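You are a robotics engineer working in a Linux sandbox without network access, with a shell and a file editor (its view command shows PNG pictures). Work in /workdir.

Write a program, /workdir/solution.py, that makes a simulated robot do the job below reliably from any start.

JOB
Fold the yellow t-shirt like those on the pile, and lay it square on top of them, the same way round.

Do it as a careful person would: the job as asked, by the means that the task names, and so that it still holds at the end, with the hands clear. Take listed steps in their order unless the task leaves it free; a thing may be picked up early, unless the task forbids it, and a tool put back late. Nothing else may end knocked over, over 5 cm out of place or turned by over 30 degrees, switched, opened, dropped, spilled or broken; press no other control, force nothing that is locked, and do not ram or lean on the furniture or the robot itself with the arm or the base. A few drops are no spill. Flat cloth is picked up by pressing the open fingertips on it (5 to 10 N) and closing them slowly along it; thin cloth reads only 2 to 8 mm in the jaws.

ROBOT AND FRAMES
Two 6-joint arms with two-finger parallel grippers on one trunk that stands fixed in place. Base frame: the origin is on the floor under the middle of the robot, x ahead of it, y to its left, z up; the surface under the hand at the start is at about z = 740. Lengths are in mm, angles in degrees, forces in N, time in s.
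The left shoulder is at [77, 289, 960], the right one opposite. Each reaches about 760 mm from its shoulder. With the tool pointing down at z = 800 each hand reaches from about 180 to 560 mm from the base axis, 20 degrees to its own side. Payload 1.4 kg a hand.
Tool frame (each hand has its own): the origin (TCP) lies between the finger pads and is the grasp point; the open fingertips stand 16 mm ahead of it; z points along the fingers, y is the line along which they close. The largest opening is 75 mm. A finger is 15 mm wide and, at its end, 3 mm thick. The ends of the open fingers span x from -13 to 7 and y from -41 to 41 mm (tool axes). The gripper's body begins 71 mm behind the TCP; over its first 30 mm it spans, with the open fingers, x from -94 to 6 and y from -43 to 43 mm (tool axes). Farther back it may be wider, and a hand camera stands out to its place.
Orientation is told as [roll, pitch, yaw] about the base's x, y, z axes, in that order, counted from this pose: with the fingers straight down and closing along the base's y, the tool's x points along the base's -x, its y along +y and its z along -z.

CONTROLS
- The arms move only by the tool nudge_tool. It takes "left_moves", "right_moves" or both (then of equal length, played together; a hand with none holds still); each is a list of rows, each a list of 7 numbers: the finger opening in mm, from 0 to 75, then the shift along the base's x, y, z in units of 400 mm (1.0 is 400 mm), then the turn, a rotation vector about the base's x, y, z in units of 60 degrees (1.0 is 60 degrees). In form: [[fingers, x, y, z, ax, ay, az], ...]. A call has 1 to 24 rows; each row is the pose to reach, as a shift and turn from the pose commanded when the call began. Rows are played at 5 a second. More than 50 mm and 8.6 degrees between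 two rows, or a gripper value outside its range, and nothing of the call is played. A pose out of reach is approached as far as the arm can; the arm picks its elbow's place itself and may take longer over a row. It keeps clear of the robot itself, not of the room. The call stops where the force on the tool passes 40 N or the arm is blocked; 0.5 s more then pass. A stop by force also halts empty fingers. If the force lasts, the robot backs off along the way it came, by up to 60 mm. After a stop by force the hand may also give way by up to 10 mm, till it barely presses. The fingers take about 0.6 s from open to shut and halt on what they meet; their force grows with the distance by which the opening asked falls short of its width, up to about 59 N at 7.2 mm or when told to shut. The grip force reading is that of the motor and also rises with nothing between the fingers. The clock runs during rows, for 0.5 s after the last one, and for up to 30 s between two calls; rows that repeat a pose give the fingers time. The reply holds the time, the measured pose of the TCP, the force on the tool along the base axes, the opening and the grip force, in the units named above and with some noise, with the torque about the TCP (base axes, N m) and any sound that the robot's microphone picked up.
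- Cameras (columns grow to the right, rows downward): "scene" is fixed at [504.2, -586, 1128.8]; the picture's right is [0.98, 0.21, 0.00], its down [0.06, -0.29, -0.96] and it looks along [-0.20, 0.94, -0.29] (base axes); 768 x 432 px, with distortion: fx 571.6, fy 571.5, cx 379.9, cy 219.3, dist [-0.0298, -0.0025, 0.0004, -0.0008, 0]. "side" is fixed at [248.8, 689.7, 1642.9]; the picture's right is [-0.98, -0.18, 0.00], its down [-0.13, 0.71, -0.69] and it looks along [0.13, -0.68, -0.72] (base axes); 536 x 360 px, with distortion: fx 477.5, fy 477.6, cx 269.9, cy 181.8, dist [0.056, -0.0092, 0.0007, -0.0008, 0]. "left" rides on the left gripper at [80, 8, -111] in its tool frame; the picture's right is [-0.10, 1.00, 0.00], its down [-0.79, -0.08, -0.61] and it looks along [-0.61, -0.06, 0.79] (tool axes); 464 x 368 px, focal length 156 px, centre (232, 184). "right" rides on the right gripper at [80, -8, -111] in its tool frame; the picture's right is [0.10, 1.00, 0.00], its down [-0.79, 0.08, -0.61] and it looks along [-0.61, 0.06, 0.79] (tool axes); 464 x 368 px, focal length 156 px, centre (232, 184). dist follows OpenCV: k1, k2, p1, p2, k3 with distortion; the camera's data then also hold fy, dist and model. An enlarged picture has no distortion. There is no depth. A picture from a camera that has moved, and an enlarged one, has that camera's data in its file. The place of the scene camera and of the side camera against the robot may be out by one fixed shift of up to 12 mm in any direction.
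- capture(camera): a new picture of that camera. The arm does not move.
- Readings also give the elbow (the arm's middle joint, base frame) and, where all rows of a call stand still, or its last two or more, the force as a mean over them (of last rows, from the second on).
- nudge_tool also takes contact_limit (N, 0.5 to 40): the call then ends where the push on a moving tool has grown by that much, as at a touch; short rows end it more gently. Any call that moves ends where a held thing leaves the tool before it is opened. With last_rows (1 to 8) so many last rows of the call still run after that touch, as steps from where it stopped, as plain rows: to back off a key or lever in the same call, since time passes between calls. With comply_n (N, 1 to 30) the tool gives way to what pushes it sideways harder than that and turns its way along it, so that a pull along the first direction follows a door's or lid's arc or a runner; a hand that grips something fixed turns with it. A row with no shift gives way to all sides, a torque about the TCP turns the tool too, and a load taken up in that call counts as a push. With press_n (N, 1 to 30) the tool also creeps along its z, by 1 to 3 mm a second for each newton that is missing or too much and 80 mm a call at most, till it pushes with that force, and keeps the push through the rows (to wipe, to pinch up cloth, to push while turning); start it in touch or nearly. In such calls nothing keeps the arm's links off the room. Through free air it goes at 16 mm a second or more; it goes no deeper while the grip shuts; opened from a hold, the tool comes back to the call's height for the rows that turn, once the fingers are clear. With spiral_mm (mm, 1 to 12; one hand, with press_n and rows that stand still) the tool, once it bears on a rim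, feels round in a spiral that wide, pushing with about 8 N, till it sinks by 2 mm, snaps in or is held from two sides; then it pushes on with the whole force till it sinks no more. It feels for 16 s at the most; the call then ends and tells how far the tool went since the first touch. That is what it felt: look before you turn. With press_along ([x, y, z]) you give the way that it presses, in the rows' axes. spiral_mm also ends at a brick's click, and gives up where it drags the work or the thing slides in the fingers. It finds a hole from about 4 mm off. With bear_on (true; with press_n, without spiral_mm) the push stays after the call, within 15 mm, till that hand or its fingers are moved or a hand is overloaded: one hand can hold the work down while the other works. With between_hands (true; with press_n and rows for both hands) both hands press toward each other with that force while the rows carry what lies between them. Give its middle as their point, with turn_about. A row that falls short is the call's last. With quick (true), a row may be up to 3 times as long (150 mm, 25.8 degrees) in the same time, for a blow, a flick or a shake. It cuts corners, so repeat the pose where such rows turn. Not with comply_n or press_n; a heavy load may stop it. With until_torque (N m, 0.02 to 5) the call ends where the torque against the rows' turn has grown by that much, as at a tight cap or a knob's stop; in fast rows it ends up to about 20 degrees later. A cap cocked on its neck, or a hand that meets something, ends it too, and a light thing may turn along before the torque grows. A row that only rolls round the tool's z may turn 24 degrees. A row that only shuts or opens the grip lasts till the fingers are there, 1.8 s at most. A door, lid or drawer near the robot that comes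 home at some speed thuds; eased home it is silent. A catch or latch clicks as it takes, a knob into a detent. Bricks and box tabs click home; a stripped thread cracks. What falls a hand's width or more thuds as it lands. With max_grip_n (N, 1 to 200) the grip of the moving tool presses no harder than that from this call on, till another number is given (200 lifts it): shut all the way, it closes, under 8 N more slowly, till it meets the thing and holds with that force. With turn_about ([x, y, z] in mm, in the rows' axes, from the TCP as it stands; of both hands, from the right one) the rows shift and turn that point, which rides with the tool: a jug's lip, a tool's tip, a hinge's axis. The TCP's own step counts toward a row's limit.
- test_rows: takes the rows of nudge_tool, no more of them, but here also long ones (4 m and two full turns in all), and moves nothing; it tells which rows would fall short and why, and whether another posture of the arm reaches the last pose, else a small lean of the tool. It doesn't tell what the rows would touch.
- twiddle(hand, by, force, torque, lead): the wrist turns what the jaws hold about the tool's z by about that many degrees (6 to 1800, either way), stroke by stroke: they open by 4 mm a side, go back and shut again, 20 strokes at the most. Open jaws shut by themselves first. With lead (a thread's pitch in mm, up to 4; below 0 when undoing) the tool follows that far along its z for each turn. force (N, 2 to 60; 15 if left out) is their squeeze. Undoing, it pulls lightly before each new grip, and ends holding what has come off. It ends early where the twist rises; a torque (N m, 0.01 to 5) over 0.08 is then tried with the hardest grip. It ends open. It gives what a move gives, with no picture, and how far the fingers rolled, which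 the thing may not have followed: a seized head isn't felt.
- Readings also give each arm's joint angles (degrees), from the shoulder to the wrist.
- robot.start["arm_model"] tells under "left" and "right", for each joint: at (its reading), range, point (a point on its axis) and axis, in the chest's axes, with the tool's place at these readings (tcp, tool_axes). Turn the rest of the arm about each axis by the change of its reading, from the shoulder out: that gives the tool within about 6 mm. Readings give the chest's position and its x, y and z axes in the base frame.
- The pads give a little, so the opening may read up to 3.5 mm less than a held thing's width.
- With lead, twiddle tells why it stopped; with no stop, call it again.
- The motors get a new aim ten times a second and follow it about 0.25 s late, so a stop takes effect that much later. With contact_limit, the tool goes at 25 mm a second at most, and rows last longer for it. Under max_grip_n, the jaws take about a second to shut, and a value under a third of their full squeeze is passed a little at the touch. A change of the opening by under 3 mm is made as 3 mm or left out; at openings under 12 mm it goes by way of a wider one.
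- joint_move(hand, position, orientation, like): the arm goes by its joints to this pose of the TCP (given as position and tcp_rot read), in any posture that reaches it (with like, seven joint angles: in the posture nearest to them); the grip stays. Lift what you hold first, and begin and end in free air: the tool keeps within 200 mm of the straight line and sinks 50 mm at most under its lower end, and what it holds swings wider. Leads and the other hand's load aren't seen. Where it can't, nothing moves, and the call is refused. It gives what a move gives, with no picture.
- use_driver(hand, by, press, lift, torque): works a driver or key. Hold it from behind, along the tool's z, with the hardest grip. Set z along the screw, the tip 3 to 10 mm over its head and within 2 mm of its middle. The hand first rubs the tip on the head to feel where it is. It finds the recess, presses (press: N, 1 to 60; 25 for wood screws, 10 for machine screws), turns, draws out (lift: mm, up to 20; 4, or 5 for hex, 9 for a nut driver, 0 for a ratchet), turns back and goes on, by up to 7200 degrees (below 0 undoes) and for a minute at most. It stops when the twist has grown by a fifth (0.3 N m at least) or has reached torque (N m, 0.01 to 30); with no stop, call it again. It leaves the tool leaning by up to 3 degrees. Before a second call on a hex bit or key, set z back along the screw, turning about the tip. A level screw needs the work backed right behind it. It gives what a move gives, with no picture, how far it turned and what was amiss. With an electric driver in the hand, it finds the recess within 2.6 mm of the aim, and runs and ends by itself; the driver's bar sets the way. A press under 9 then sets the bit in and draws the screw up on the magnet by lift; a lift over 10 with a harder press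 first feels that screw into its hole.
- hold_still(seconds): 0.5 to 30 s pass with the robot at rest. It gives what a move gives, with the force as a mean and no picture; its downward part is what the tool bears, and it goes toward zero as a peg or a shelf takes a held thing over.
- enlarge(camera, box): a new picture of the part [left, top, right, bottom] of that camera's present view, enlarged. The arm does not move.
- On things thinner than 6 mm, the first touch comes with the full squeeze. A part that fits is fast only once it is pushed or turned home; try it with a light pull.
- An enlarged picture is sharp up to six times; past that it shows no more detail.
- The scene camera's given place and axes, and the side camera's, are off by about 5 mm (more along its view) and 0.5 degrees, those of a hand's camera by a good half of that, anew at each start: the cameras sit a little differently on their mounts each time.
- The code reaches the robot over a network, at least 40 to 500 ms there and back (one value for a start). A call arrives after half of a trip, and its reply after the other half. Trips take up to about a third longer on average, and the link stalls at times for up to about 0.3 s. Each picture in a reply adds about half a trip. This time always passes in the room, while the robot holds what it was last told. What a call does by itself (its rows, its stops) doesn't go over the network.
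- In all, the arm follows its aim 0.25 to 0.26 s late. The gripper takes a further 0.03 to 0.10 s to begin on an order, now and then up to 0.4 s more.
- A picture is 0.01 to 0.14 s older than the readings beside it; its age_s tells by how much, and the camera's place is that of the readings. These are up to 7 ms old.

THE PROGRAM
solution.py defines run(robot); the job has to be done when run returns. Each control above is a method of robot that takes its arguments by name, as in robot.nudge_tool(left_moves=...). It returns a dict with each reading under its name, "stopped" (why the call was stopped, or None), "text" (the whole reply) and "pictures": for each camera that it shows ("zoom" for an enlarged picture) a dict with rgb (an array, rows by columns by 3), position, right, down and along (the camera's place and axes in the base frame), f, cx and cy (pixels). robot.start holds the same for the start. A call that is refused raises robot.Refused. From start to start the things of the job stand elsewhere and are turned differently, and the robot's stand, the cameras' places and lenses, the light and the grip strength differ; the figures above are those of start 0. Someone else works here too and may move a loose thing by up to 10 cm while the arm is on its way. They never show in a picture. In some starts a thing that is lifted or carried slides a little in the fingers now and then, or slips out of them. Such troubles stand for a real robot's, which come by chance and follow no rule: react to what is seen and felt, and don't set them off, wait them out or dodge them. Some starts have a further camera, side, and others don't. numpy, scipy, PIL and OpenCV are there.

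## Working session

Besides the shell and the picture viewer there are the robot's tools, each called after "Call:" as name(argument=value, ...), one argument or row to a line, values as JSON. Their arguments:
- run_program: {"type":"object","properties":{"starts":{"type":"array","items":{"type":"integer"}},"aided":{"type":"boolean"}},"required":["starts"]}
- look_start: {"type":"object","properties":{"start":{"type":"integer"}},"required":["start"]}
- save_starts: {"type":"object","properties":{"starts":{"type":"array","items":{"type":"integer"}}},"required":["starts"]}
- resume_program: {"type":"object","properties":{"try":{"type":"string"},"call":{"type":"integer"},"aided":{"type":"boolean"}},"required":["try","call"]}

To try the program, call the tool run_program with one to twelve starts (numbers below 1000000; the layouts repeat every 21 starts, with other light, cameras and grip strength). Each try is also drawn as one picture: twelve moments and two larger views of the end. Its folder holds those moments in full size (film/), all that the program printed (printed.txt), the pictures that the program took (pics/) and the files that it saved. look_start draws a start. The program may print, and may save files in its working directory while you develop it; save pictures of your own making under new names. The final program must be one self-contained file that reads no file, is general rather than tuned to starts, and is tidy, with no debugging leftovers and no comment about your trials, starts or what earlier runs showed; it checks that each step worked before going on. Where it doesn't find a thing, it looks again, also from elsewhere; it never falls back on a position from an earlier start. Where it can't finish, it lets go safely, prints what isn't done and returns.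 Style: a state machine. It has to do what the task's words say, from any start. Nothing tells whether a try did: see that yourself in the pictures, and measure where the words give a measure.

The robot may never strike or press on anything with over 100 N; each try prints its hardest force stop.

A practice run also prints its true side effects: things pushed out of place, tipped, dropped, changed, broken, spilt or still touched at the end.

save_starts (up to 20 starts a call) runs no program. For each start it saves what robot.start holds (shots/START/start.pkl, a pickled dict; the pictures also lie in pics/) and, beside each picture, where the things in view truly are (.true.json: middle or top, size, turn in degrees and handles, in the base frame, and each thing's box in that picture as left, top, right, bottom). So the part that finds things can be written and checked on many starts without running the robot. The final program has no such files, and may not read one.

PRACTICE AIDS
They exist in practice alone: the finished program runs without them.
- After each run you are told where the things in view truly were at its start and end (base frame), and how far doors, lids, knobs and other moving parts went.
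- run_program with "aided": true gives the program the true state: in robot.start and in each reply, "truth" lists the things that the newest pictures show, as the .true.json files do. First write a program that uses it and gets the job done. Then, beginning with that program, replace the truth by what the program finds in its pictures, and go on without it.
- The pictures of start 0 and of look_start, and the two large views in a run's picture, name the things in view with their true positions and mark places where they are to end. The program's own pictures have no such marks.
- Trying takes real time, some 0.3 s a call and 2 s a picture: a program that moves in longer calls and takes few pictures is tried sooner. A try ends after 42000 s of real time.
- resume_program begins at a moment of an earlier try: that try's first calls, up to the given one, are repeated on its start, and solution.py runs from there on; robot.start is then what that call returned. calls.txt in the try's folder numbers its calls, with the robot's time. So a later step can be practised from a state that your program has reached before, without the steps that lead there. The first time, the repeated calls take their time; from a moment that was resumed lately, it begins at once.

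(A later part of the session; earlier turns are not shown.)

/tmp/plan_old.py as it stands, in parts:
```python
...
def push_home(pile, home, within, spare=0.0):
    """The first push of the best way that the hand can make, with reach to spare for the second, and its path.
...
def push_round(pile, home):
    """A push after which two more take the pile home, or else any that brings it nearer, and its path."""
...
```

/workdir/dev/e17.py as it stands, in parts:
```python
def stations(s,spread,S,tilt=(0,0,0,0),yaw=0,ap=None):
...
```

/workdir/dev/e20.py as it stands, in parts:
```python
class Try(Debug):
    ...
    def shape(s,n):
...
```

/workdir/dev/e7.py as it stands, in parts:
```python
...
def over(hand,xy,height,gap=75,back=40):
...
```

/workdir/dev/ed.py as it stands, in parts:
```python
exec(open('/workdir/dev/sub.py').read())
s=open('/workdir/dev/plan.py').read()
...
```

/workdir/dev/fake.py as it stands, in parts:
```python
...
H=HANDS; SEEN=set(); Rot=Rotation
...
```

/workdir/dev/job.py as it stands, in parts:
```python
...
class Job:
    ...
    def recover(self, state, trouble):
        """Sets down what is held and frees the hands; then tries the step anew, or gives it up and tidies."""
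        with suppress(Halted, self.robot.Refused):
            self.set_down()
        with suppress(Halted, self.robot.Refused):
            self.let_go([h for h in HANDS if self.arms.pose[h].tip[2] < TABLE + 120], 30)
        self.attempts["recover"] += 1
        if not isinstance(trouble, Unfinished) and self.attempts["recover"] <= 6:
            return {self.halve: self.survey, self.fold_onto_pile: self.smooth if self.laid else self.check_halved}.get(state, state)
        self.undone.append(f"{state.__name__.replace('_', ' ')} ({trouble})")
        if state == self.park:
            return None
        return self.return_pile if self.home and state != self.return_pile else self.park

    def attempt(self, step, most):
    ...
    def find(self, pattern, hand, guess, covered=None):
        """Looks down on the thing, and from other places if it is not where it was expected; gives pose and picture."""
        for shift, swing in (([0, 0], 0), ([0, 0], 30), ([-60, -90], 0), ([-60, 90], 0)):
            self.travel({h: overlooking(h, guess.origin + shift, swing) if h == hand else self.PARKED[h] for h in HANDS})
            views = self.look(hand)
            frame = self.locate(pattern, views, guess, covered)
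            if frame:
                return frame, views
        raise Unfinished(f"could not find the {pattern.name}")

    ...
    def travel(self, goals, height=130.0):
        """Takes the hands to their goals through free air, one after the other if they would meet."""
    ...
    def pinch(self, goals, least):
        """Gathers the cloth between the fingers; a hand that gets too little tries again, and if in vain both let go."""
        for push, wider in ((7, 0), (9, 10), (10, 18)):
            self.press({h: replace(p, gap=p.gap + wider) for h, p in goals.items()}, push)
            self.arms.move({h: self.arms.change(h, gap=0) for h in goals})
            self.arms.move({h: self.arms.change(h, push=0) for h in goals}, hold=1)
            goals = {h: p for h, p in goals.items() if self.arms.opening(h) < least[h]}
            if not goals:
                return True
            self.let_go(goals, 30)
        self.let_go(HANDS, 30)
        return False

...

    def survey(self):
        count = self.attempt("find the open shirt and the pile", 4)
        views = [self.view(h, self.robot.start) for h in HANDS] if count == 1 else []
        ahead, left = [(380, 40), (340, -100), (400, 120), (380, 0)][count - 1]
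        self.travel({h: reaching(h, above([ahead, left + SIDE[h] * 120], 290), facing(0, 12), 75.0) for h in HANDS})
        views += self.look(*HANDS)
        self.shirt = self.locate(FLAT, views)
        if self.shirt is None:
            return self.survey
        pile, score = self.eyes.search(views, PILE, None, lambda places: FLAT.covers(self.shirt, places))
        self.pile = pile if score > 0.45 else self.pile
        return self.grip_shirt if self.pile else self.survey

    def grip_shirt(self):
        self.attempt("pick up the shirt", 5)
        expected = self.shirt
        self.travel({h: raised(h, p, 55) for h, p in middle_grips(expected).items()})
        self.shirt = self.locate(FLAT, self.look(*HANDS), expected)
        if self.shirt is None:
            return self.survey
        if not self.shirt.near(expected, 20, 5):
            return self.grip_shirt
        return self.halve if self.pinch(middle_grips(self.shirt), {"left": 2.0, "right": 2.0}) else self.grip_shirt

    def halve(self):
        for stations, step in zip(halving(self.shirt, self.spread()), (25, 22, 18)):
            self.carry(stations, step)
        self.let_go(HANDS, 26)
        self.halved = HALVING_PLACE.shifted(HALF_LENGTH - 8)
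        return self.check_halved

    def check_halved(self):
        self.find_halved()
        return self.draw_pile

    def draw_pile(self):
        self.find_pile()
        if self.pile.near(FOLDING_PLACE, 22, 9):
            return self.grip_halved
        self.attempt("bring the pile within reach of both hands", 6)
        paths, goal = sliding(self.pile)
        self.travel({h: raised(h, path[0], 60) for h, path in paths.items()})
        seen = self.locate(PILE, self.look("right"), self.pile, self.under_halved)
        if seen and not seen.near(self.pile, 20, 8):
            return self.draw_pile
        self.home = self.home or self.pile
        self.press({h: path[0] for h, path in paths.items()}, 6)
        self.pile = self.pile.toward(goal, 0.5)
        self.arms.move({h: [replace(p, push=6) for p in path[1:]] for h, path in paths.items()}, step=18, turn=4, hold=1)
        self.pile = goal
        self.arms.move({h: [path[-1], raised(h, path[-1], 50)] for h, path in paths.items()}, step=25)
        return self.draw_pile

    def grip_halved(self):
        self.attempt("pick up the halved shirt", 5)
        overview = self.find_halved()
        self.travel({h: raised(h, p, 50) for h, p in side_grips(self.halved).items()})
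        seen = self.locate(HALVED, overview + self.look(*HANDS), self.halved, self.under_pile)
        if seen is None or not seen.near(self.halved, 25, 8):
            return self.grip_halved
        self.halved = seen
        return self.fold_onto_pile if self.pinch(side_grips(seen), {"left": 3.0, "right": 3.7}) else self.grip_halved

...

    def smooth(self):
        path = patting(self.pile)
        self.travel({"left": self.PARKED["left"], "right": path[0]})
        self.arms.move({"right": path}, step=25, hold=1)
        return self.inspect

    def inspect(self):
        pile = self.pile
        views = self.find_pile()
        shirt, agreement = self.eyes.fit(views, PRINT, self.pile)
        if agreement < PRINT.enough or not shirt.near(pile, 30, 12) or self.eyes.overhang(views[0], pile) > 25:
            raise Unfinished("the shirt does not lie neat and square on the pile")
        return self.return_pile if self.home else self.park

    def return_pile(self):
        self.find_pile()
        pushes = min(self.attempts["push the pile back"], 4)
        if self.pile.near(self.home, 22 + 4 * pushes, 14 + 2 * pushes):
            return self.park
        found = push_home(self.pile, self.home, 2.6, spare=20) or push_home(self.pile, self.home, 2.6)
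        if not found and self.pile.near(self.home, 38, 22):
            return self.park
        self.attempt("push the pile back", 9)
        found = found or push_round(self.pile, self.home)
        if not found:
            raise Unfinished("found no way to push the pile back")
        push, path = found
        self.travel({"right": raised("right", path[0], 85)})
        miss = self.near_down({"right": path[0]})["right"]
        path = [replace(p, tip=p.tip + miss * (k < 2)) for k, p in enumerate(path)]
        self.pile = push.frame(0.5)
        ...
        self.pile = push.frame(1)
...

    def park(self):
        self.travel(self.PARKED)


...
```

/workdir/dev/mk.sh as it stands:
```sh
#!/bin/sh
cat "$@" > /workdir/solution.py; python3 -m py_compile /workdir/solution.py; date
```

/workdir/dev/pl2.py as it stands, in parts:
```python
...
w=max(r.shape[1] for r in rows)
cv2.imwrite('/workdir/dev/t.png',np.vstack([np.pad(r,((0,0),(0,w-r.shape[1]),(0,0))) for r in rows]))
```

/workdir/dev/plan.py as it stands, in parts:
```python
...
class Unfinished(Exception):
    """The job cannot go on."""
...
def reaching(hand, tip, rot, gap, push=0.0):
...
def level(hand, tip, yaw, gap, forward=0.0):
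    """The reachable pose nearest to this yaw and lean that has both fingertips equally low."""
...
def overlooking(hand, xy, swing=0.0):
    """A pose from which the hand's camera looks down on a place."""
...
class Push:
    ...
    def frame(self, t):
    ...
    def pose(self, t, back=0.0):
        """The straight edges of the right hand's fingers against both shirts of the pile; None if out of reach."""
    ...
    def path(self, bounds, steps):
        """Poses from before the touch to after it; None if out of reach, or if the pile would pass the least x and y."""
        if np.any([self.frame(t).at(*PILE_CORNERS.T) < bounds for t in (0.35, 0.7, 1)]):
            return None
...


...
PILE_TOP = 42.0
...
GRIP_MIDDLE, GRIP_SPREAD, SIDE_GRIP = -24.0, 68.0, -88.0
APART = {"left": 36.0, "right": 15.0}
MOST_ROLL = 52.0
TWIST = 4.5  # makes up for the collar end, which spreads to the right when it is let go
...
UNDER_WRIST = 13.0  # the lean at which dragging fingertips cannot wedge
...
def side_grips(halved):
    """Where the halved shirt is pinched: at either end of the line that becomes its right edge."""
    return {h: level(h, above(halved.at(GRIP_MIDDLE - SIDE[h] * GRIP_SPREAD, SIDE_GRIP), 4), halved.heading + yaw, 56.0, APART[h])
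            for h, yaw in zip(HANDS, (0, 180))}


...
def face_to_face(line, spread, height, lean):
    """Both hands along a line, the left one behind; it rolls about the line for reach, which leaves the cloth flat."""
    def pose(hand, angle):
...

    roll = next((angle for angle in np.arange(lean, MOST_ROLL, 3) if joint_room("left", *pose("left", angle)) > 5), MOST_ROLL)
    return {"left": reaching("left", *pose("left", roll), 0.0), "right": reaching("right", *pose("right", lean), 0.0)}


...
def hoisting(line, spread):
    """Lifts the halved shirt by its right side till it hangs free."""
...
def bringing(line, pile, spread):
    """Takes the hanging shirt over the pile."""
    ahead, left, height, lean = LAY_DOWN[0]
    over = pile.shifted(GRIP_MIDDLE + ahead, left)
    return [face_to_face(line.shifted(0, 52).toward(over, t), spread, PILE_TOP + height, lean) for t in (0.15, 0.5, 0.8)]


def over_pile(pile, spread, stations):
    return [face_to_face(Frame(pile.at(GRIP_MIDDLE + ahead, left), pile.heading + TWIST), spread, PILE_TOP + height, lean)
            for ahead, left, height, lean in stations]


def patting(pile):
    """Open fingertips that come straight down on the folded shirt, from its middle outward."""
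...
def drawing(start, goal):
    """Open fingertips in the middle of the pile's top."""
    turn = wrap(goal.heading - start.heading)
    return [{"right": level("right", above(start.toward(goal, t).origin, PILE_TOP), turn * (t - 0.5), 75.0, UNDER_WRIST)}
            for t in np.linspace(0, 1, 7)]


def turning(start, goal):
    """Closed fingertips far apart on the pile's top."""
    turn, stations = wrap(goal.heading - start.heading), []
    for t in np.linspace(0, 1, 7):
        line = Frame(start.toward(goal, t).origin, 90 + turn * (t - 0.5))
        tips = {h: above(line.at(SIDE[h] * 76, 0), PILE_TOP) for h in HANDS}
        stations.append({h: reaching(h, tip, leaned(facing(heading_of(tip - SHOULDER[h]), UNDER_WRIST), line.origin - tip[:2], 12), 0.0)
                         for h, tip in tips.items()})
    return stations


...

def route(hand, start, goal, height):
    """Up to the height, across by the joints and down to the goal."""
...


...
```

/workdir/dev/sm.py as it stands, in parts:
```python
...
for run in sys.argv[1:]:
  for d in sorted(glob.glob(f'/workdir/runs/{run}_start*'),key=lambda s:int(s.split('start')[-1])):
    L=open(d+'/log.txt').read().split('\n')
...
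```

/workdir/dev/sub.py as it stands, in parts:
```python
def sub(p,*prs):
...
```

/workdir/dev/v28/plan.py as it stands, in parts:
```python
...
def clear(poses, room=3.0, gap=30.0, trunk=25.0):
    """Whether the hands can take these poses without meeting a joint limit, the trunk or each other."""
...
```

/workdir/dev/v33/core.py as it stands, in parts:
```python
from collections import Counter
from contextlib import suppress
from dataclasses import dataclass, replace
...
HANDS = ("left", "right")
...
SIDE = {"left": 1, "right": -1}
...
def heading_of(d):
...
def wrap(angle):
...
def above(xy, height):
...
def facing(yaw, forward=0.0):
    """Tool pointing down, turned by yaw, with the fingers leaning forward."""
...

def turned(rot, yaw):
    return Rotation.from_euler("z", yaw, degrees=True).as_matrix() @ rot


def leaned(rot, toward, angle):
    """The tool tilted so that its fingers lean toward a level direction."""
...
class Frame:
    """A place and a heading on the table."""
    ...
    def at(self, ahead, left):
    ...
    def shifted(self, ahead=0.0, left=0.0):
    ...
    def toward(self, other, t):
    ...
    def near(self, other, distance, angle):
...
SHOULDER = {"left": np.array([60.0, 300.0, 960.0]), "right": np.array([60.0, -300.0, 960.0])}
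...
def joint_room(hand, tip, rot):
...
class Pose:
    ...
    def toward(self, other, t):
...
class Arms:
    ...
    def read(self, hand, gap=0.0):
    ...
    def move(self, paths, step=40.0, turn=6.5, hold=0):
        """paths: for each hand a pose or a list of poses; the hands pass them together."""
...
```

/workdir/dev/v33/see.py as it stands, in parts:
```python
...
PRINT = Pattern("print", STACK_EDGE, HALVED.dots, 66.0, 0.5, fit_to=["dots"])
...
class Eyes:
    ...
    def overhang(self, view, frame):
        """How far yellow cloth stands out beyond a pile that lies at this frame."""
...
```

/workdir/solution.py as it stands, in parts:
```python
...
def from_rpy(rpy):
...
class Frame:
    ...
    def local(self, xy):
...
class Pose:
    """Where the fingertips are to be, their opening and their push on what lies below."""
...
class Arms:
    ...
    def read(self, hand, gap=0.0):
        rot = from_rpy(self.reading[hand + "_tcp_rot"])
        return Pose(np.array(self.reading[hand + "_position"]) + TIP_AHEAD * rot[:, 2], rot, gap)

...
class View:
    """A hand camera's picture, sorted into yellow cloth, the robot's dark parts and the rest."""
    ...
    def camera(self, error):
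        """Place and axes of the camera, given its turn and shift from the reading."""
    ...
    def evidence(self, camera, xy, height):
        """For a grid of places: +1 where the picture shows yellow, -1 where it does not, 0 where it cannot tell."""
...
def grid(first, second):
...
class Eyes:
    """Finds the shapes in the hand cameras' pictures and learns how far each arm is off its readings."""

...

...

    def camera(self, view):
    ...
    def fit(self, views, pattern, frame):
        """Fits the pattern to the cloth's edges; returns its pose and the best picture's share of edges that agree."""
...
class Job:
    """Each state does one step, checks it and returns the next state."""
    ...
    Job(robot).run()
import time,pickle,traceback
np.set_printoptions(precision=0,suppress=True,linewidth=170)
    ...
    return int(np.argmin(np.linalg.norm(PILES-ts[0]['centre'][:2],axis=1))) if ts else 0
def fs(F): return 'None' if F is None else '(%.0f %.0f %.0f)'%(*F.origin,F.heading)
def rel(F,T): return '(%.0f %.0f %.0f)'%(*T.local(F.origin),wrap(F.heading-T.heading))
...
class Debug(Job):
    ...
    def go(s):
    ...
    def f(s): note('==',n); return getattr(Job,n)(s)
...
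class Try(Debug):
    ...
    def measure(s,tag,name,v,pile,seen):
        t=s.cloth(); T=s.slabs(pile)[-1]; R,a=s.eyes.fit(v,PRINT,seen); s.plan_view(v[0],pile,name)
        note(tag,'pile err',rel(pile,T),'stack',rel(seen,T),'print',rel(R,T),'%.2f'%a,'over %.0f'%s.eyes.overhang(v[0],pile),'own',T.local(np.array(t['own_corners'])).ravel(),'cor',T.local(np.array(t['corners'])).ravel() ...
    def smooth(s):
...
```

```bash
cd /workdir; export OMP_NUM_THREADS=1 OPENBLAS_NUM_THREADS=1; python3 - <<'E'
exec(open('/workdir/dev/sub.py').read())
sub('core.py','from collections import Counter\n','''"""Folds the yellow t-shirt like those on the pile and lays it square on top of them.

Both hands lift the open shirt by its middle and lay it down halved, print up. The pile is drawn to where both hands
reach it. The halved shirt is lifted by one side, laid on the pile in thirds and patted smooth. Last, the pile is pushed
back to where it stood. Lengths are in mm, angles in degrees and forces in N, all in the base frame.
"""
from collections import Counter
''',
'''def turned(rot, yaw):
    return Rotation.from_euler("z", yaw, degrees=True).as_matrix() @ rot


''','')
sub('plan.py',
'''        """Poses from before the touch to after it; None if out of reach, or if the pile would pass the least x and y."""''',
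'''        """Poses from before the touch to after it; None if out of reach, or if the pile would leave its bounds."""''',
'''    return {h: level(h, above(halved.at(GRIP_MIDDLE - SIDE[h] * GRIP_SPREAD, SIDE_GRIP), 4), halved.heading + yaw, 56.0, APART[h])
            for h, yaw in zip(HANDS, (0, 180))}
''','''    tips = {h: above(halved.at(GRIP_MIDDLE - SIDE[h] * GRIP_SPREAD, SIDE_GRIP), 4) for h in HANDS}
    return {h: level(h, tips[h], halved.heading + yaw, 56.0, APART[h]) for h, yaw in zip(HANDS, (0, 180))}
''',
'''    roll = next((angle for angle in np.arange(lean, MOST_ROLL, 3) if joint_room("left", *pose("left", angle)) > 5), MOST_ROLL)
    return {"left": reaching("left", *pose("left", roll), 0.0), "right": reaching("right", *pose("right", lean), 0.0)}
''','''    rolls = (angle for angle in np.arange(lean, MOST_ROLL, 3) if joint_room("left", *pose("left", angle)) > 5)
    return {h: reaching(h, *pose(h, angle), 0.0) for h, angle in zip(HANDS, (next(rolls, MOST_ROLL), lean))}
''',
'''    over = pile.shifted(GRIP_MIDDLE + ahead, left)
    return [face_to_face(line.shifted(0, 52).toward(over, t), spread, PILE_TOP + height, lean) for t in (0.15, 0.5, 0.8)]
''','''    start, over = line.shifted(0, 52), pile.shifted(GRIP_MIDDLE + ahead, left)
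    return [face_to_face(start.toward(over, t), spread, PILE_TOP + height, lean) for t in (0.15, 0.5, 0.8)]
''',
'''    return [face_to_face(Frame(pile.at(GRIP_MIDDLE + ahead, left), pile.heading + TWIST), spread, PILE_TOP + height, lean)
''','''    """Both hands at stations that are given in the pile's frame."""
    heading = pile.heading + TWIST
    return [face_to_face(Frame(pile.at(GRIP_MIDDLE + ahead, left), heading), spread, PILE_TOP + height, lean)
''',
'''    return [{"right": level("right", above(start.toward(goal, t).origin, PILE_TOP), turn * (t - 0.5), 75.0, UNDER_WRIST)}
            for t in np.linspace(0, 1, 7)]
''','''    tips = {t: above(start.toward(goal, t).origin, PILE_TOP) for t in np.linspace(0, 1, 7)}
    return [{"right": level("right", tip, turn * (t - 0.5), 75.0, UNDER_WRIST)} for t, tip in tips.items()]
''',
'''    turn, stations = wrap(goal.heading - start.heading), []
    for t in np.linspace(0, 1, 7):
        line = Frame(start.toward(goal, t).origin, 90 + turn * (t - 0.5))
        tips = {h: above(line.at(SIDE[h] * 76, 0), PILE_TOP) for h in HANDS}
        stations.append({h: reaching(h, tip, leaned(facing(heading_of(tip - SHOULDER[h]), UNDER_WRIST), line.origin - tip[:2], 12), 0.0)
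                         for h, tip in tips.items()})
    return stations
''','''    def pose(hand, t):
        line = Frame(start.toward(goal, t).origin, 90 + wrap(goal.heading - start.heading) * (t - 0.5))
        tip = above(line.at(SIDE[hand] * 76, 0), PILE_TOP)
        rot = facing(heading_of(tip - SHOULDER[hand]), UNDER_WRIST)
        return reaching(hand, tip, leaned(rot, line.origin - tip[:2], 12), 0.0)

    return [{h: pose(h, t) for h in HANDS} for t in np.linspace(0, 1, 7)]
''',
'''def route(hand, start, goal, height):''','''# ---------------------------------------------------------- ways in free air

def route(hand, start, goal, height):''')
sub('job.py',
'''            return {self.halve: self.survey, self.fold_onto_pile: self.smooth if self.laid else self.check_halved}.get(state, state)
''','''            if state == self.fold_onto_pile:
                return self.smooth if self.laid else self.check_halved
            return self.survey if state == self.halve else state
''',
'''            self.travel({h: overlooking(h, guess.origin + shift, swing) if h == hand else self.PARKED[h] for h in HANDS})
''','''            self.travel({**self.PARKED, hand: overlooking(hand, guess.origin + shift, swing)})
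''',
'''"""Gathers the cloth between the fingers; a hand that gets too little tries again, and if in vain both let go."""''',
'''"""Gathers the cloth between the fingers; a hand that gets too little tries again, else both let go."""''',
'''        self.arms.move({h: [replace(p, push=6) for p in path[1:]] for h, path in paths.items()}, step=18, turn=4, hold=1)
''','''        pressing = {h: [replace(p, push=6) for p in path[1:]] for h, path in paths.items()}
        self.arms.move(pressing, step=18, turn=4, hold=1)
''',
'''        if agreement < PRINT.enough or not shirt.near(pile, 30, 12) or self.eyes.overhang(views[0], pile) > 25:
            raise Unfinished("the shirt does not lie neat and square on the pile")
        return self.return_pile if self.home else self.park
''','''        if agreement > PRINT.enough and shirt.near(pile, 30, 12) and self.eyes.overhang(views[0], pile) <= 25:
            return self.return_pile if self.home else self.park
        self.attempt("lay the shirt neat and square on the pile", 1)
        self.pile = pile
        return self.smooth
''',
'''    def survey(self):
''','''    def survey(self):
        """Finds the open shirt and the pile, from another place each time."""
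''',
'''    def grip_shirt(self):
''','''    def grip_shirt(self):
        """Looks again from close by and pinches the shirt on its fold line."""
''',
'''    def halve(self):
''','''    def halve(self):
        """Lays the shirt down folded across, with its lower half underneath."""
''',
'''    def check_halved(self):
''','''    def check_halved(self):
        """Goes on only if the shirt shows the outline and the print of a halved one."""
''',
'''    def draw_pile(self):
''','''    def draw_pile(self):
        """Slides the pile by its top till both hands reach all of it, and notes where it stood."""
''',
'''    def grip_halved(self):
''','''    def grip_halved(self):
        """Pinches all layers of the halved shirt on the line that becomes its right edge."""
''',
'''    def smooth(self):
''','''    def smooth(self):
        """Pats the creases out of the folded shirt."""
''',
'''    def inspect(self):
''','''    def inspect(self):
        """Checks that the print lies flat in the middle of the pile and that no cloth hangs over."""
''',
'''    def return_pile(self):
''','''    def return_pile(self):
        """Pushes the pile back by its sides, looking after each push, till it is where it stood."""
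''',
'''    def park(self):
''','''    def park(self):
        """Takes the hands clear."""
''')
E
python3 dev/fake.py 0 5 11 19 20; echo; dev/mk.sh dev/core.py dev/see.py dev/plan.py dev/job.py; awk 'length>120' solution.py; wc -l solution.py; grep -n -i -E "truth|open\(|pickle|debug|start [0-9]|trial" solution.py
cat > /tmp/cmp.py <<'E'
import numpy as np
def load(d):
    g={'__name__':'x'}
    import types,sys; m=types.ModuleType('m'+str(len(d))); sys.modules[m.__name__]=m
    exec(''.join(open(f'{d}/{f}.py').read() for f in('core','see','plan')),m.__dict__); return m
import re
s=open('/workdir/runs/035_start6301/solution.py').read(); s=s[:s.index('import time,pickle')]
import types,sys
a=types.ModuleType('a'); sys.modules['a']=a; exec(s,a.__dict__)
b=types.ModuleType('b'); sys.modules['b']=b; exec(open('/workdir/solution.py').read(),b.__dict__)
def flat(x):
    if isinstance(x,dict): return [v for k in x for v in flat(x[k])]
    if isinstance(x,list): return [v for k in x for v in flat(k)]
    return [*x.tip,*x.rot.ravel(),x.gap,x.push]
R=[]
for m in(a,b):
    P=m.Frame(np.array([436.,-196]),-63.); H=m.Frame(np.array([492.,173]),-51.); L=H.shifted(-24,-88); Q=m.Frame(np.array([460.,-406]),25.)
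    R.append(np.array(flat([m.side_grips(H),m.hoisting(L,72),m.bringing(L,P,72),m.over_pile(P,72,m.LAY_DOWN+m.FOLD_OVER+m.LIFT_OFF),m.patting(P),m.drawing(Q,P),m.turning(m.Frame(P.origin,-23.),m.FOLDING_PLACE)])))
print(len(R[0]),abs(R[0]-R[1]).max())
E
python3 /tmp/cmp.py
```

```text
0 177 [ 3.  2. 24. 45.] 2; 5 175 [ 3.  2. 24. 45.] 3; 11 191 [ 4.  2. 24. 45.] 3; 19 181 [ 3.  2. 24. 45.] 3; 20 161 [ 4.  2. 24. 42.] 2; 
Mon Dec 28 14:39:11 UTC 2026
1091 solution.py
1722 0.0
```

Call:
run_program(
  starts=[8400,8410,8411,8414,8415,8416,8417,8418,8420,31501,31502,31503],
)

```text
start 8400: the program ran to its end; ended at 247 s after 92 calls; force stops 0; side effects: none; picture: runs/036_start8400/film.png
truly, at the start (base frame, mm): yellow t-shirt middle [469.0, 71.0, 742.0], its own corners (two of the hem, then the upper outer ends) [[229.0, 225.0, 742.0], [247.0, -107.0, 742.0], [597.0, -175.0, 743.0], [571.0, 329.0, 743.0]], the middle of its top edge [672.0, 82.0, 742.0], 100% lying open
truly, at the end (base frame, mm): yellow t-shirt middle [457.0, -394.0, 793.0], its own corners (two of the hem, then the upper outer ends) [[547.0, -392.0, 783.0], [563.0, -409.0, 783.0], [433.0, -359.0, 791.0], [506.0, -429.0, 783.0]], the middle of its top edge [563.0, -369.0, 790.0], 27% lying open; folded yellow t-shirt middle [463.0, -396.0, 771.0], turned -71.0 degrees; folded yellow t-shirt middle [463.0, -390.0, 750.0], turned -73.0 degrees

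start 8410: the program ran to its end; ended at 252 s after 85 calls; force stops 0; side effects: none; picture: runs/036_start8410/film.png
truly, at the start (base frame, mm): yellow t-shirt middle [434.0, -86.0, 742.0], its own corners (two of the hem, then the upper outer ends) [[187.0, 56.0, 742.0], [221.0, -275.0, 742.0], [574.0, -325.0, 743.0], [521.0, 177.0, 743.0]], the middle of its top edge [636.0, -64.0, 742.0], 100% lying open; folded yellow t-shirt middle [433.0, -454.0, 771.0], turned -79.0 degrees; folded yellow t-shirt middle [432.0, -445.0, 750.0], turned -82.0 degrees
truly, at the end (base frame, mm): yellow t-shirt middle [419.0, -434.0, 793.0], its own corners (two of the hem, then the upper outer ends) [[509.0, -432.0, 783.0], [514.0, -452.0, 783.0], [447.0, -384.0, 791.0], [452.0, -486.0, 783.0]], the middle of its top edge [529.0, -431.0, 783.0], 27% lying open; folded yellow t-shirt middle [429.0, -436.0, 771.0], turned -83.0 degrees; folded yellow t-shirt middle [430.0, -430.0, 750.0], turned -86.0 degrees

start 8411: the program ran to its end; ended at 205 s after 72 calls; force stops 0; side effects: tee pile was pushed out of place; picture: runs/036_start8411/film.png
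truly, at the start (base frame, mm): yellow t-shirt middle [507.0, 160.0, 742.0], its own corners (two of the hem, then the upper outer ends) [[230.0, 227.0, 742.0], [355.0, -81.0, 742.0], [708.0, -30.0, 742.0], [518.0, 437.0, 742.0]], the middle of its top edge [695.0, 237.0, 742.0], 100% lying open; folded yellow t-shirt middle [539.0, -257.0, 771.0], turned -78.0 degrees; folded yellow t-shirt middle [538.0, -248.0, 750.0], turned -81.0 degrees
truly, at the end (base frame, mm): yellow t-shirt middle [429.0, -189.0, 794.0], its own corners (two of the hem, then the upper outer ends) [[462.0, -279.0, 783.0], [425.0, -272.0, 785.0], [483.0, -191.0, 792.0], [393.0, -214.0, 783.0]], the middle of its top edge [473.0, -289.0, 783.0], 27% lying open; folded yellow t-shirt middle [427.0, -193.0, 771.0], turned -153.0 degrees; folded yellow t-shirt middle [426.0, -190.0, 750.0], turned -155.0 degrees
Not done: return pile (found no way to push the pile back)

start 8414: the program ran to its end; ended at 213 s after 76 calls; force stops 0; side effects: none; picture: runs/036_start8414/film.png
truly, at the start (base frame, mm): yellow t-shirt middle [496.0, -11.0, 742.0], its own corners (two of the hem, then the upper outer ends) [[268.0, 160.0, 742.0], [261.0, -173.0, 742.0], [606.0, -266.0, 743.0], [614.0, 239.0, 743.0]], the middle of its top edge [699.0, -15.0, 742.0], 100% lying open; folded yellow t-shirt middle [449.0, -402.0, 771.0], turned -81.0 degrees; folded yellow t-shirt middle [449.0, -394.0, 750.0], turned -84.0 degrees
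truly, at the end (base frame, mm): yellow t-shirt middle [426.0, -390.0, 792.0], its own corners (two of the hem, then the upper outer ends) [[516.0, -388.0, 783.0], [522.0, -431.0, 783.0], [447.0, -349.0, 791.0], [435.0, -442.0, 783.0]], the middle of its top edge [538.0, -387.0, 785.0], 27% lying open; folded yellow t-shirt middle [431.0, -392.0, 771.0], turned -85.0 degrees; folded yellow t-shirt middle [433.0, -387.0, 750.0], turned -89.0 degrees

start 8415: the program ran to its end; ended at 250 s after 83 calls; force stops 0; side effects: none; picture: runs/036_start8415/film.png
truly, at the start (base frame, mm): yellow t-shirt middle [515.0, -30.0, 742.0], its own corners (two of the hem, then the upper outer ends) [[267.0, 111.0, 742.0], [303.0, -220.0, 742.0], [656.0, -268.0, 743.0], [602.0, 234.0, 743.0]], the middle of its top edge [717.0, -8.0, 742.0], 100% lying open; folded yellow t-shirt middle [484.0, -490.0, 771.0], turned -69.0 degrees; folded yellow t-shirt middle [482.0, -487.0, 750.0], turned -71.0 degrees
truly, at the end (base frame, mm): yellow t-shirt middle [472.0, -469.0, 793.0], its own corners (two of the hem, then the upper outer ends) [[563.0, -467.0, 783.0], [581.0, -484.0, 783.0], [484.0, -429.0, 791.0], [494.0, -516.0, 783.0]], the middle of its top edge [577.0, -449.0, 787.0], 27% lying open; folded yellow t-shirt middle [480.0, -473.0, 771.0], turned -78.0 degrees; folded yellow t-shirt middle [481.0, -463.0, 750.0], turned -81.0 degrees

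start 8416: the program ran to its end; ended at 198 s after 74 calls; force stops 0; side effects: none; picture: runs/036_start8416/film.png
truly, at the start (base frame, mm): yellow t-shirt middle [471.0, 116.0, 742.0], its own corners (two of the hem, then the upper outer ends) [[214.0, 239.0, 742.0], [272.0, -88.0, 742.0], [628.0, -112.0, 743.0], [540.0, 384.0, 743.0]], the middle of its top edge [671.0, 151.0, 742.0], 100% lying open; folded yellow t-shirt middle [344.0, -319.0, 771.0], turned -120.0 degrees; folded yellow t-shirt middle [342.0, -310.0, 750.0], turned -122.0 degrees
truly, at the end (base frame, mm): yellow t-shirt middle [330.0, -289.0, 793.0], its own corners (two of the hem, then the upper outer ends) [[371.0, -362.0, 783.0], [379.0, -397.0, 785.0], [370.0, -275.0, 797.0], [335.0, -332.0, 783.0]], the middle of its top edge [403.0, -367.0, 790.0], 28% lying open; folded yellow t-shirt middle [346.0, -304.0, 771.0], turned -135.0 degrees; folded yellow t-shirt middle [349.0, -306.0, 750.0], turned -138.0 degrees

start 8417: the program ran to its end; ended at 221 s after 76 calls; force stops 0; side effects: none; picture: runs/036_start8417/film.png
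truly, at the start (base frame, mm): yellow t-shirt middle [519.0, 61.0, 742.0], its own corners (two of the hem, then the upper outer ends) [[250.0, 156.0, 742.0], [343.0, -164.0, 742.0], [699.0, -150.0, 743.0], [559.0, 335.0, 743.0]], the middle of its top edge [714.0, 117.0, 742.0], 100% lying open; folded yellow t-shirt middle [465.0, -377.0, 771.0], turned -114.0 degrees; folded yellow t-shirt middle [463.0, -368.0, 750.0], turned -116.0 degrees
truly, at the end (base frame, mm): yellow t-shirt middle [438.0, -359.0, 792.0], its own corners (two of the hem, then the upper outer ends) [[510.0, -398.0, 783.0], [513.0, -418.0, 783.0], [491.0, -336.0, 791.0], [420.0, -399.0, 783.0]], the middle of its top edge [534.0, -415.0, 783.0], 28% lying open; folded yellow t-shirt middle [450.0, -371.0, 771.0], turned -117.0 degrees; folded yellow t-shirt middle [449.0, -363.0, 750.0], turned -120.0 degrees

start 8418: the program ran to its end; ended at 214 s after 77 calls; force stops 0; side effects: none; picture: runs/036_start8418/film.png
truly, at the start (base frame, mm): yellow t-shirt middle [484.0, -5.0, 742.0], its own corners (two of the hem, then the upper outer ends) [[257.0, 168.0, 742.0], [248.0, -165.0, 742.0], [592.0, -261.0, 743.0], [606.0, 244.0, 743.0]], the middle of its top edge [687.0, -11.0, 742.0], 100% lying open; folded yellow t-shirt middle [407.0, -454.0, 771.0], turned -83.0 degrees; folded yellow t-shirt middle [407.0, -446.0, 750.0], turned -85.0 degrees
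truly, at the end (base frame, mm): yellow t-shirt middle [373.0, -436.0, 792.0], its own corners (two of the hem, then the upper outer ends) [[459.0, -465.0, 783.0], [488.0, -482.0, 783.0], [390.0, -390.0, 791.0], [389.0, -493.0, 783.0]], the middle of its top edge [480.0, -430.0, 790.0], 27% lying open; folded yellow t-shirt middle [387.0, -438.0, 771.0], turned -87.0 degrees; folded yellow t-shirt middle [387.0, -435.0, 750.0], turned -91.0 degrees

start 8420: the program ran to its end; ended at 261 s after 82 calls; force stops 0; side effects: none; picture: runs/036_start8420/film.png
truly, at the start (base frame, mm): yellow t-shirt middle [463.0, -2.0, 742.0], its own corners (two of the hem, then the upper outer ends) [[190.0, 80.0, 742.0], [298.0, -235.0, 742.0], [654.0, -203.0, 743.0], [488.0, 273.0, 743.0]], the middle of its top edge [655.0, 64.0, 742.0], 100% lying open; folded yellow t-shirt middle [444.0, -389.0, 771.0], turned -95.0 degrees; folded yellow t-shirt middle [442.0, -390.0, 750.0], turned -97.0 degrees
truly, at the end (base frame, mm): yellow t-shirt middle [415.0, -386.0, 793.0], its own corners (two of the hem, then the upper outer ends) [[488.0, -426.0, 783.0], [495.0, -442.0, 792.0], [461.0, -359.0, 797.0], [407.0, -426.0, 783.0]], the middle of its top edge [526.0, -386.0, 788.0], 27% lying open; folded yellow t-shirt middle [433.0, -388.0, 771.0], turned -97.0 degrees; folded yellow t-shirt middle [433.0, -391.0, 750.0], turned -101.0 degrees

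start 31501: the program ran to its end; ended at 241 s after 83 calls; force stops 0; side effects: none; picture: runs/036_start31501/film.png
truly, at the start (base frame, mm): yellow t-shirt middle [438.0, -22.0, 742.0], its own corners (two of the hem, then the upper outer ends) [[182.0, 103.0, 742.0], [238.0, -225.0, 742.0], [594.0, -252.0, 742.0], [508.0, 246.0, 743.0]], the middle of its top edge [638.0, 12.0, 742.0], 100% lying open; folded yellow t-shirt middle [479.0, -461.0, 771.0], turned -68.0 degrees; folded yellow t-shirt middle [476.0, -457.0, 750.0], turned -71.0 degrees
truly, at the end (base frame, mm): yellow t-shirt middle [472.0, -445.0, 793.0], its own corners (two of the hem, then the upper outer ends) [[565.0, -416.0, 783.0], [581.0, -458.0, 783.0], [481.0, -394.0, 791.0], [496.0, -495.0, 783.0]], the middle of its top edge [579.0, -419.0, 785.0], 27% lying open; folded yellow t-shirt middle [478.0, -439.0, 771.0], turned -73.0 degrees; folded yellow t-shirt middle [478.0, -433.0, 750.0], turned -76.0 degrees

start 31502: the program ran to its end; ended at 211 s after 70 calls; force stops 0; side effects: none; picture: runs/036_start31502/film.png
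truly, at the start (base frame, mm): yellow t-shirt middle [509.0, 69.0, 742.0], its own corners (two of the hem, then the upper outer ends) [[323.0, 285.0, 742.0], [245.0, -38.0, 742.0], [562.0, -203.0, 743.0], [679.0, 288.0, 743.0]], the middle of its top edge [706.0, 22.0, 742.0], 100% lying open; folded yellow t-shirt middle [335.0, -360.0, 771.0], turned -66.0 degrees; folded yellow t-shirt middle [332.0, -359.0, 750.0], turned -68.0 degrees
truly, at the end (base frame, mm): yellow t-shirt middle [325.0, -361.0, 793.0], its own corners (two of the hem, then the upper outer ends) [[411.0, -353.0, 783.0], [442.0, -378.0, 783.0], [345.0, -315.0, 791.0], [356.0, -409.0, 783.0]], the middle of its top edge [431.0, -336.0, 785.0], 27% lying open; folded yellow t-shirt middle [337.0, -363.0, 771.0], turned -76.0 degrees; folded yellow t-shirt middle [339.0, -354.0, 750.0], turned -81.0 degrees

start 31503: the program ran to its end; ended at 237 s after 84 calls; force stops 0; side effects: none; picture: runs/036_start31503/film.png
truly, at the start (base frame, mm): yellow t-shirt middle [546.0, 49.0, 742.0], its own corners (two of the hem, then the upper outer ends) [[313.0, 213.0, 742.0], [317.0, -120.0, 742.0], [664.0, -202.0, 743.0], [658.0, 302.0, 743.0]], the middle of its top edge [749.0, 51.0, 742.0], 100% lying open; folded yellow t-shirt middle [378.0, -323.0, 771.0], turned -71.0 degrees; folded yellow t-shirt middle [376.0, -317.0, 750.0], turned -74.0 degrees
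truly, at the end (base frame, mm): yellow t-shirt middle [359.0, -319.0, 794.0], its own corners (two of the hem, then the upper outer ends) [[438.0, -319.0, 783.0], [473.0, -347.0, 783.0], [373.0, -288.0, 795.0], [379.0, -353.0, 782.0]], the middle of its top edge [462.0, -280.0, 786.0], 28% lying open; folded yellow t-shirt middle [370.0, -313.0, 771.0], turned -71.0 degrees; folded yellow t-shirt middle [381.0, -307.0, 750.0], turned -74.0 degrees
```

```bash
cd /workdir; export OMP_NUM_THREADS=1 OPENBLAS_NUM_THREADS=1; cat runs/036_start8411/printed.txt; tail -8 runs/036_start8411/calls.txt; ls runs/036_start8411/pics | grep png | tr '\n' ' '; cat runs/036_start8411/pics/000_left.json; echo; grep -E "see pile|push" runs/033_start4211/log.txt | cut -c1-120; cat > /tmp/a.py <<'E'
import sys; which=sys.argv[1]; __name__='x'
exec(open('/workdir/dev/fake.py').read())
if which=='old': exec(open('/tmp/plan_old.py').read())
import time
rng=np.random.default_rng(1)
for k in range(10):
    home=Frame(np.array([539.,-257])+rng.normal(0,4,2),12+rng.normal(0,2)); F=Frame(np.array([430.,-195])+rng.normal(0,4,2),-64+rng.normal(0,2)); t=time.time()
    r=push_home(F,home,2.6,20); tag='spare'
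    if not r: r=push_home(F,home,2.6); tag='plain'
    if not r: r=push_round(F,home); tag='round'
    print(which,home.origin.round(),round(home.heading),F.origin.round(),round(F.heading),tag,r and (int(r[0].direction),round(r[0].chord),round(r[0].turn)),'%.0fs'%(time.time()-t),flush=True)
E
(timeout 500 python3 /tmp/a.py old > /tmp/o.txt &); timeout 500 python3 /tmp/a.py new; sleep 20; cat /tmp/o.txt
```

```text
Not done: return pile (found no way to push the pile back)
65 181.1 s nudge_tool
66 186.5 s nudge_tool
67 188.9 s nudge_tool
68 191.4 s nudge_tool
69 191.5 s capture
70 194.5 s nudge_tool
71 194.6 s capture
72 205.2 s nudge_tool
000_left.png 000_right.png 000_scene.png 000_side.png 002_left.png 003_right.png 006_left.png 007_right.png 022_left.png 024_right.png 027_right.png 034_right.png 037_right.png 045_right.png 048_right.png 056_right.png 058_left.png 061_left.png 062_right.png 091_right.png 093_right.png {"position": [265.7, 262.4, 1094.3], "right": [0.1074, 0.9942, -0.0038], "down": [0.7862, -0.0825, 0.6125], "along": [0.6086, -0.0687, -0.7905], "f": 155.8, "cx": 232.0, "cy": 184.0, "age_s": 0.128}
see pile #19 (545 -258 12) 0.76 1.00 moved (6 3 0) true (-5 12 -3) (-6 3 -0)
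see pile #21 (543 -256 13) 0.76 1.00 moved (-1 3 0) true (-3 9 -4) (-4 -0 -1)
see pile #27 (475 -194 4) 0.88 0.94 moved (32 8 27) true (-3 3 -3) (-5 -2 -0)
see pile #29 (474 -197 5) 0.68 1.00 moved (-2 -4 0) true (-2 6 -4) (-3 2 -1)
see pile #35 (431 -197 -59) 0.87 0.99 moved (4 -14 11) true (-8 -4 -2) (-4 -5 -0)
see pile #37 (430 -201 -62) 0.80 0.85 moved (2 -3 -3) true (-11 -1 1) (-7 -2 3)
see pile #43 (436 -195 -63) 0.88 0.97 moved (3 -8 7) true (-8 -4 -2) (-5 -5 0)
see pile #48 None 0.27 0.00
see pile #64 (438 -198 -65) 0.83 0.77 moved (4 -1 -2) true (-12 -4 -0) (-9 -4 2)
see pile #66 (439 -202 -65) 0.82 0.77 moved (4 -0 -0) true (-16 -3 0) (-13 -4 2)
push push_home 315/80/24 2.5s
push push_round 315/80/24 7.0s
see pile #72 (439 -282 -36) 0.82 0.80 moved (9 7 5) true (-15 3 -0) (-10 -2 2)
push push_home 90/240/72 0.6s
see pile #78 (445 -40 34) 0.79 0.79 moved (7 -2 -2) true (-15 -15 2) (-10 -7 4)
push push_home 270/240/-24 0.0s
see pile #84 (527 -254 2) 0.76 0.77 moved (-6 10 -8) true (-10 5 4) (-11 0 4)
new [ 540. -254.] 13 [ 425. -191.] -63 round (315, 90, 32) 1s
new [ 537. -255.] 13 [ 431. -195.] -63 round (315, 90, 32) 1s
new [ 536. -258.] 11 [ 432. -195.] -65 round (315, 90, 32) 1s
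new [ 536. -258.] 12 [ 429. -190.] -62 round (315, 90, 32) 1s
new [ 528. -265.] 12 [ 428. -194.] -64 round (315, 90, 32) 1s
new [ 547. -261.] 11 [ 438. -192.] -63 round (315, 90, 32) 1s
new [ 537. -264.] 12 [ 430. -200.] -65 round (315, 90, 32) 1s
new [ 539. -261.] 12 [ 430. -195.] -65 round (315, 90, 32) 1s
new [ 541. -253.] 13 [ 427. -192.] -65 round (315, 90, 32) 1s
new [ 543. -261.] 14 [ 430. -200.] -65 round (315, 90, 32) 1s
old [ 540. -254.] 13 [ 425. -191.] -63 round (315, 90, 32) 1s
old [ 537. -255.] 13 [ 431. -195.] -63 round (315, 90, 32) 1s
old [ 536. -258.] 11 [ 432. -195.] -65 round (315, 90, 32) 1s
old [ 536. -258.] 12 [ 429. -190.] -62 round (315, 90, 32) 1s
old [ 528. -265.] 12 [ 428. -194.] -64 round (315, 90, 32) 1s
old [ 547. -261.] 11 [ 438. -192.] -63 round (315, 90, 32) 1s
old [ 537. -264.] 12 [ 430. -200.] -65 round (315, 90, 32) 1s
old [ 539. -261.] 12 [ 430. -195.] -65 round (315, 90, 32) 1s
old [ 541. -253.] 13 [ 427. -192.] -65 round (315, 90, 32) 1s
old [ 543. -261.] 14 [ 430. -200.] -65 round (315, 90, 32) 1s
```

```bash
cd /workdir; export OMP_NUM_THREADS=1 OPENBLAS_NUM_THREADS=1; cat > dev/rp.py <<'E'
"""replay an unaided run's pictures through its own solution.py: rp.py RUN  (end truth pasted in dev/truth_RUN.txt)"""
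import sys,glob,json,re,pickle,types,os,cv2,numpy as np
run=sys.argv[1]; only=sys.argv[2:]
TR={int(l.split()[0]):[float(x) for x in l.split()[1:]] for l in open(f'/workdir/dev/truth_{run}.txt') if l.strip()}
st=pickle.load(open('/workdir/shots/0/start.pkl','rb')); tiles=[]
for d in sorted(glob.glob(f'/workdir/runs/{run}_start*'),key=lambda s:int(s.split('start')[-1])):
    n=int(d.split('start')[-1])
    if only and str(n) not in only: continue
    m=types.ModuleType('m'); sys.modules['m']=m; exec(open(d+'/solution.py').read(),m.__dict__)
    def cam(p): return np.array(p['position']),np.column_stack([p['right'],p['down'],p['along']])
    MOUNT={}
    for h in m.HANDS:
        R=m.from_rpy(st[h+'_tcp_rot']); c,A=cam(st['pictures'][h]); MOUNT[h]=R.T@(c-np.array(st[h+'_position'])),R.T@A
    def load(f):
        p=json.load(open(f[:-3]+'json')); p['rgb']=cv2.imread(f)[:,:,::-1]; return p
    Q={h:sorted(glob.glob(f'{d}/pics/*_{h}.png')) for h in m.HANDS}
    class R:
        Refused=KeyError; start=st
    log=[]
    class J(m.Job):
        def view(s,h,reply=None):
            p=load(Q[h].pop(0)); c,A=cam(p); u,_,v=np.linalg.svd(A@MOUNT[h][1].T); Rt=u@v
            V=m.View(h,p,m.Pose(c-Rt@MOUNT[h][0]+16*Rt[:,2],Rt,0)); V.rgb=p['rgb']; s.last=V; return V
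        def look(s,*hs): return [s.view(h) for h in hs]
        def locate(s,pat,*a):
            F=m.Job.locate(s,pat,*a); log.append(f'{pat.name[:4]}'+('(%.0f %.0f %.0f)'%(*F.origin,F.heading) if F else '(None)')); return F
        travel=press=let_go=carry=lambda *a,**k:None
        pinch=lambda *a:True; spread=lambda s:72.; near_down=lambda s,g:{h:np.zeros(3) for h in g}
    j=J(R); j.arms.move=lambda *a,**k:None
    try: j.run()
    except IndexError: log.append('OUT OF PICTURES')
    while Q['right']: j.view('right'); log.append('LEFT OVER')
    if only: print(n,*log,'home',j.home)
    cx,cy,cz,nx,ny,x1,y1,a1,x2,y2,a2=TR[n][:11]
    s0=json.load(open(glob.glob(f'/workdir/shots/{n%21}/pics/*.true.json')[0])) if 0 else None
    T,L=m.Frame(np.array([x1,y1]),a1+90),m.Frame(np.array([x2,y2]),a2+90); V=j.last
    S,_=j.eyes.fit([V],m.STACK,T); P,ag=j.eyes.fit([V],m.PRINT,S)
    cells=m.grid(np.arange(175,-175,-1.),np.arange(175,-175,-1.)); pos,turn=j.eyes.camera(V)
    loc=(np.dstack([T.at(cells[...,0],cells[...,1]),np.full(cells.shape[:2],800.)])-pos)@turn
    o=cv2.remap(np.ascontiguousarray(V.rgb),(V.centre+V.focal*loc[...,:2]/loc[...,2:]).astype(np.float32),None,cv2.INTER_CUBIC)[:,:,::-1]
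    o=np.clip(o*1.2,0,255).astype(np.uint8).copy(); cv2.polylines(o,[(175-m.PILE_CORNERS)[:,::-1].round().astype(np.int32)],True,(255,120,0),1)
    cv2.putText(o,f'{n} L{n%21}',(4,14),0,0.5,(0,0,255)); tiles.append(o)
    H=[(457,-405,23),(476,-457,19),(332,-359,22),(376,-317,16),(360,-301,31),(550,-377,-20),(316,-347,15),(428,-309,-30),(451,-327,-1),(427,-303,1),(432,-445,8),(538,-248,9),(451,-305,-28),(383,-449,-30),(449,-394,6),(482,-487,19),(342,-310,-32),(463,-368,-27),(407,-446,5),(473,-472,11),(442,-390,-7)][n%21]
    yel=V.evidence((pos,turn),T.at(cells[...,0],cells[...,1]),58)>0; yel=m.ndimage.binary_opening(yel,iterations=2); lab,k=m.ndimage.label(yel); yel=lab==np.bincount(lab[lab>0]).argmax()
    c=cells[yel]; size=np.ptp(c,axis=0)
    print(n,'L%d'%(n%21),'mid',T.local([cx,cy]).round(),'z',cz,'neck',T.local([nx,ny]).round(),'print turn %.0f fit %.2f'%(m.wrap(P.heading-T.heading),ag),'seen size',size,'over %.0f'%j.eyes.overhang(V,T),'| pile off %.0f mm %.0f deg'%(np.hypot(x2-H[0],y2-H[1]),L.heading-H[2]),'| pushes',j.attempts['push the pile back'],*[l for l in log if 'None' in l or l.isupper()],open(d+'/printed.txt').read().strip(),flush=True)
while len(tiles)%6: tiles.append(tiles[0]*0)
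cv2.imwrite('/workdir/dev/t.png',np.vstack([np.hstack(tiles[i:i+6]) for i in range(0,len(tiles),6)]))
E
cat > dev/truth_036.txt <<'E'
8400 457 -394 793 563 -369 463 -396 -71 463 -390 -73
8410 419 -434 793 529 -431 429 -436 -83 430 -430 -86
8411 429 -189 794 473 -289 427 -193 -153 426 -190 -155
8414 426 -390 792 538 -387 431 -392 -85 433 -387 -89
8415 472 -469 793 577 -449 480 -473 -78 481 -463 -81
8416 330 -289 793 403 -367 346 -304 -135 349 -306 -138
8417 438 -359 792 534 -415 450 -371 -117 449 -363 -120
8418 373 -436 792 480 -430 387 -438 -87 387 -435 -91
8420 415 -386 793 526 -386 433 -388 -97 433 -391 -101
31501 472 -445 793 579 -419 478 -439 -73 478 -433 -76
31502 325 -361 793 431 -336 337 -363 -76 339 -354 -81
31503 359 -319 794 462 -280 370 -313 -71 381 -307 -74
E
python3 dev/rp.py 036 8411; python3 dev/rp.py 036
```

```text
Not done: return pile (found no way to push the pile back)
8411 shir(496 153 23) shir(499 156 23) halv(493 160 -51) pile(546 -257 13) pile(544 -256 13) pile(470 -191 7) pile(472 -196 7) pile(428 -199 -57) pile(428 -202 -59) pile(434 -195 -63) halv(493 160 -50) halv(492 166 -51) pile(435 -200 -65) pile(437 -203 -65) home Frame(origin=array([ 546.04724339, -257.31213142]), heading=np.float64(12.992633501218222))
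8411 L11 mid [-3.  4.] z 794.0 neck [106.  -3.] print turn -3 fit 0.96 seen size [226. 188.] over 12 | pile off 126 mm -74 deg | pushes 1 Not done: return pile (found no way to push the pile back)
8400 L0 mid [-5.  4.] z 793.0 neck [103.  -7.] print turn -6 fit 1.00 seen size [231. 185.] over 2 | pile off 16 mm -6 deg | pushes 2 
8410 L10 mid [-10.   3.] z 793.0 neck [100.  -7.] print turn -5 fit 1.00 seen size [225. 192.] over 4 | pile off 15 mm -4 deg | pushes 2 
Not done: return pile (found no way to push the pile back)
8411 L11 mid [-3.  4.] z 794.0 neck [106.  -3.] print turn -3 fit 0.96 seen size [226. 188.] over 12 | pile off 126 mm -74 deg | pushes 1 Not done: return pile (found no way to push the pile back)
8414 L14 mid [-5.  2.] z 792.0 neck [107.  -4.] print turn -1 fit 1.00 seen size [228. 193.] over 6 | pile off 17 mm -5 deg | pushes 2 
8415 L15 mid [-7.  6.] z 793.0 neck [100.   3.] print turn -7 fit 1.00 seen size [225. 188.] over 6 | pile off 24 mm -10 deg | pushes 3 
8416 L16 mid [-22.  -1.] z 793.0 neck [85. -4.] print turn -2 fit 0.85 seen size [224. 197.] over 12 | pile off 8 mm -16 deg | pushes 3 
8417 L17 mid [-16.   5.] z 792.0 neck [95. -1.] print turn -2 fit 1.00 seen size [222. 194.] over 4 | pile off 15 mm -3 deg | pushes 2 
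8418 L18 mid [-14.   3.] z 792.0 neck [93.  3.] print turn -2 fit 0.92 seen size [221. 185.] over 4 | pile off 23 mm -6 deg | pushes 2 
8420 L20 mid [-18.  -0.] z 793.0 neck [92. 13.] print turn 2 fit 0.91 seen size [220. 185.] over 12 | pile off 9 mm -4 deg | pushes 3 
31501 L1 mid [-7. -4.] z 793.0 neck [102. -10.] print turn -4 fit 0.95 seen size [225. 186.] over 8 | pile off 24 mm -5 deg | pushes 3 
31502 L2 mid [-11.   5.] z 793.0 neck [98.  3.] print turn -1 fit 1.00 seen size [219. 190.] over 2 | pile off 9 mm -13 deg | pushes 1 
31503 L3 mid [-12.  -2.] z 794.0 neck [98.  1.] print turn 1 fit 0.94 seen size [226. 193.] over 8 | pile off 11 mm 0 deg | pushes 2 
```

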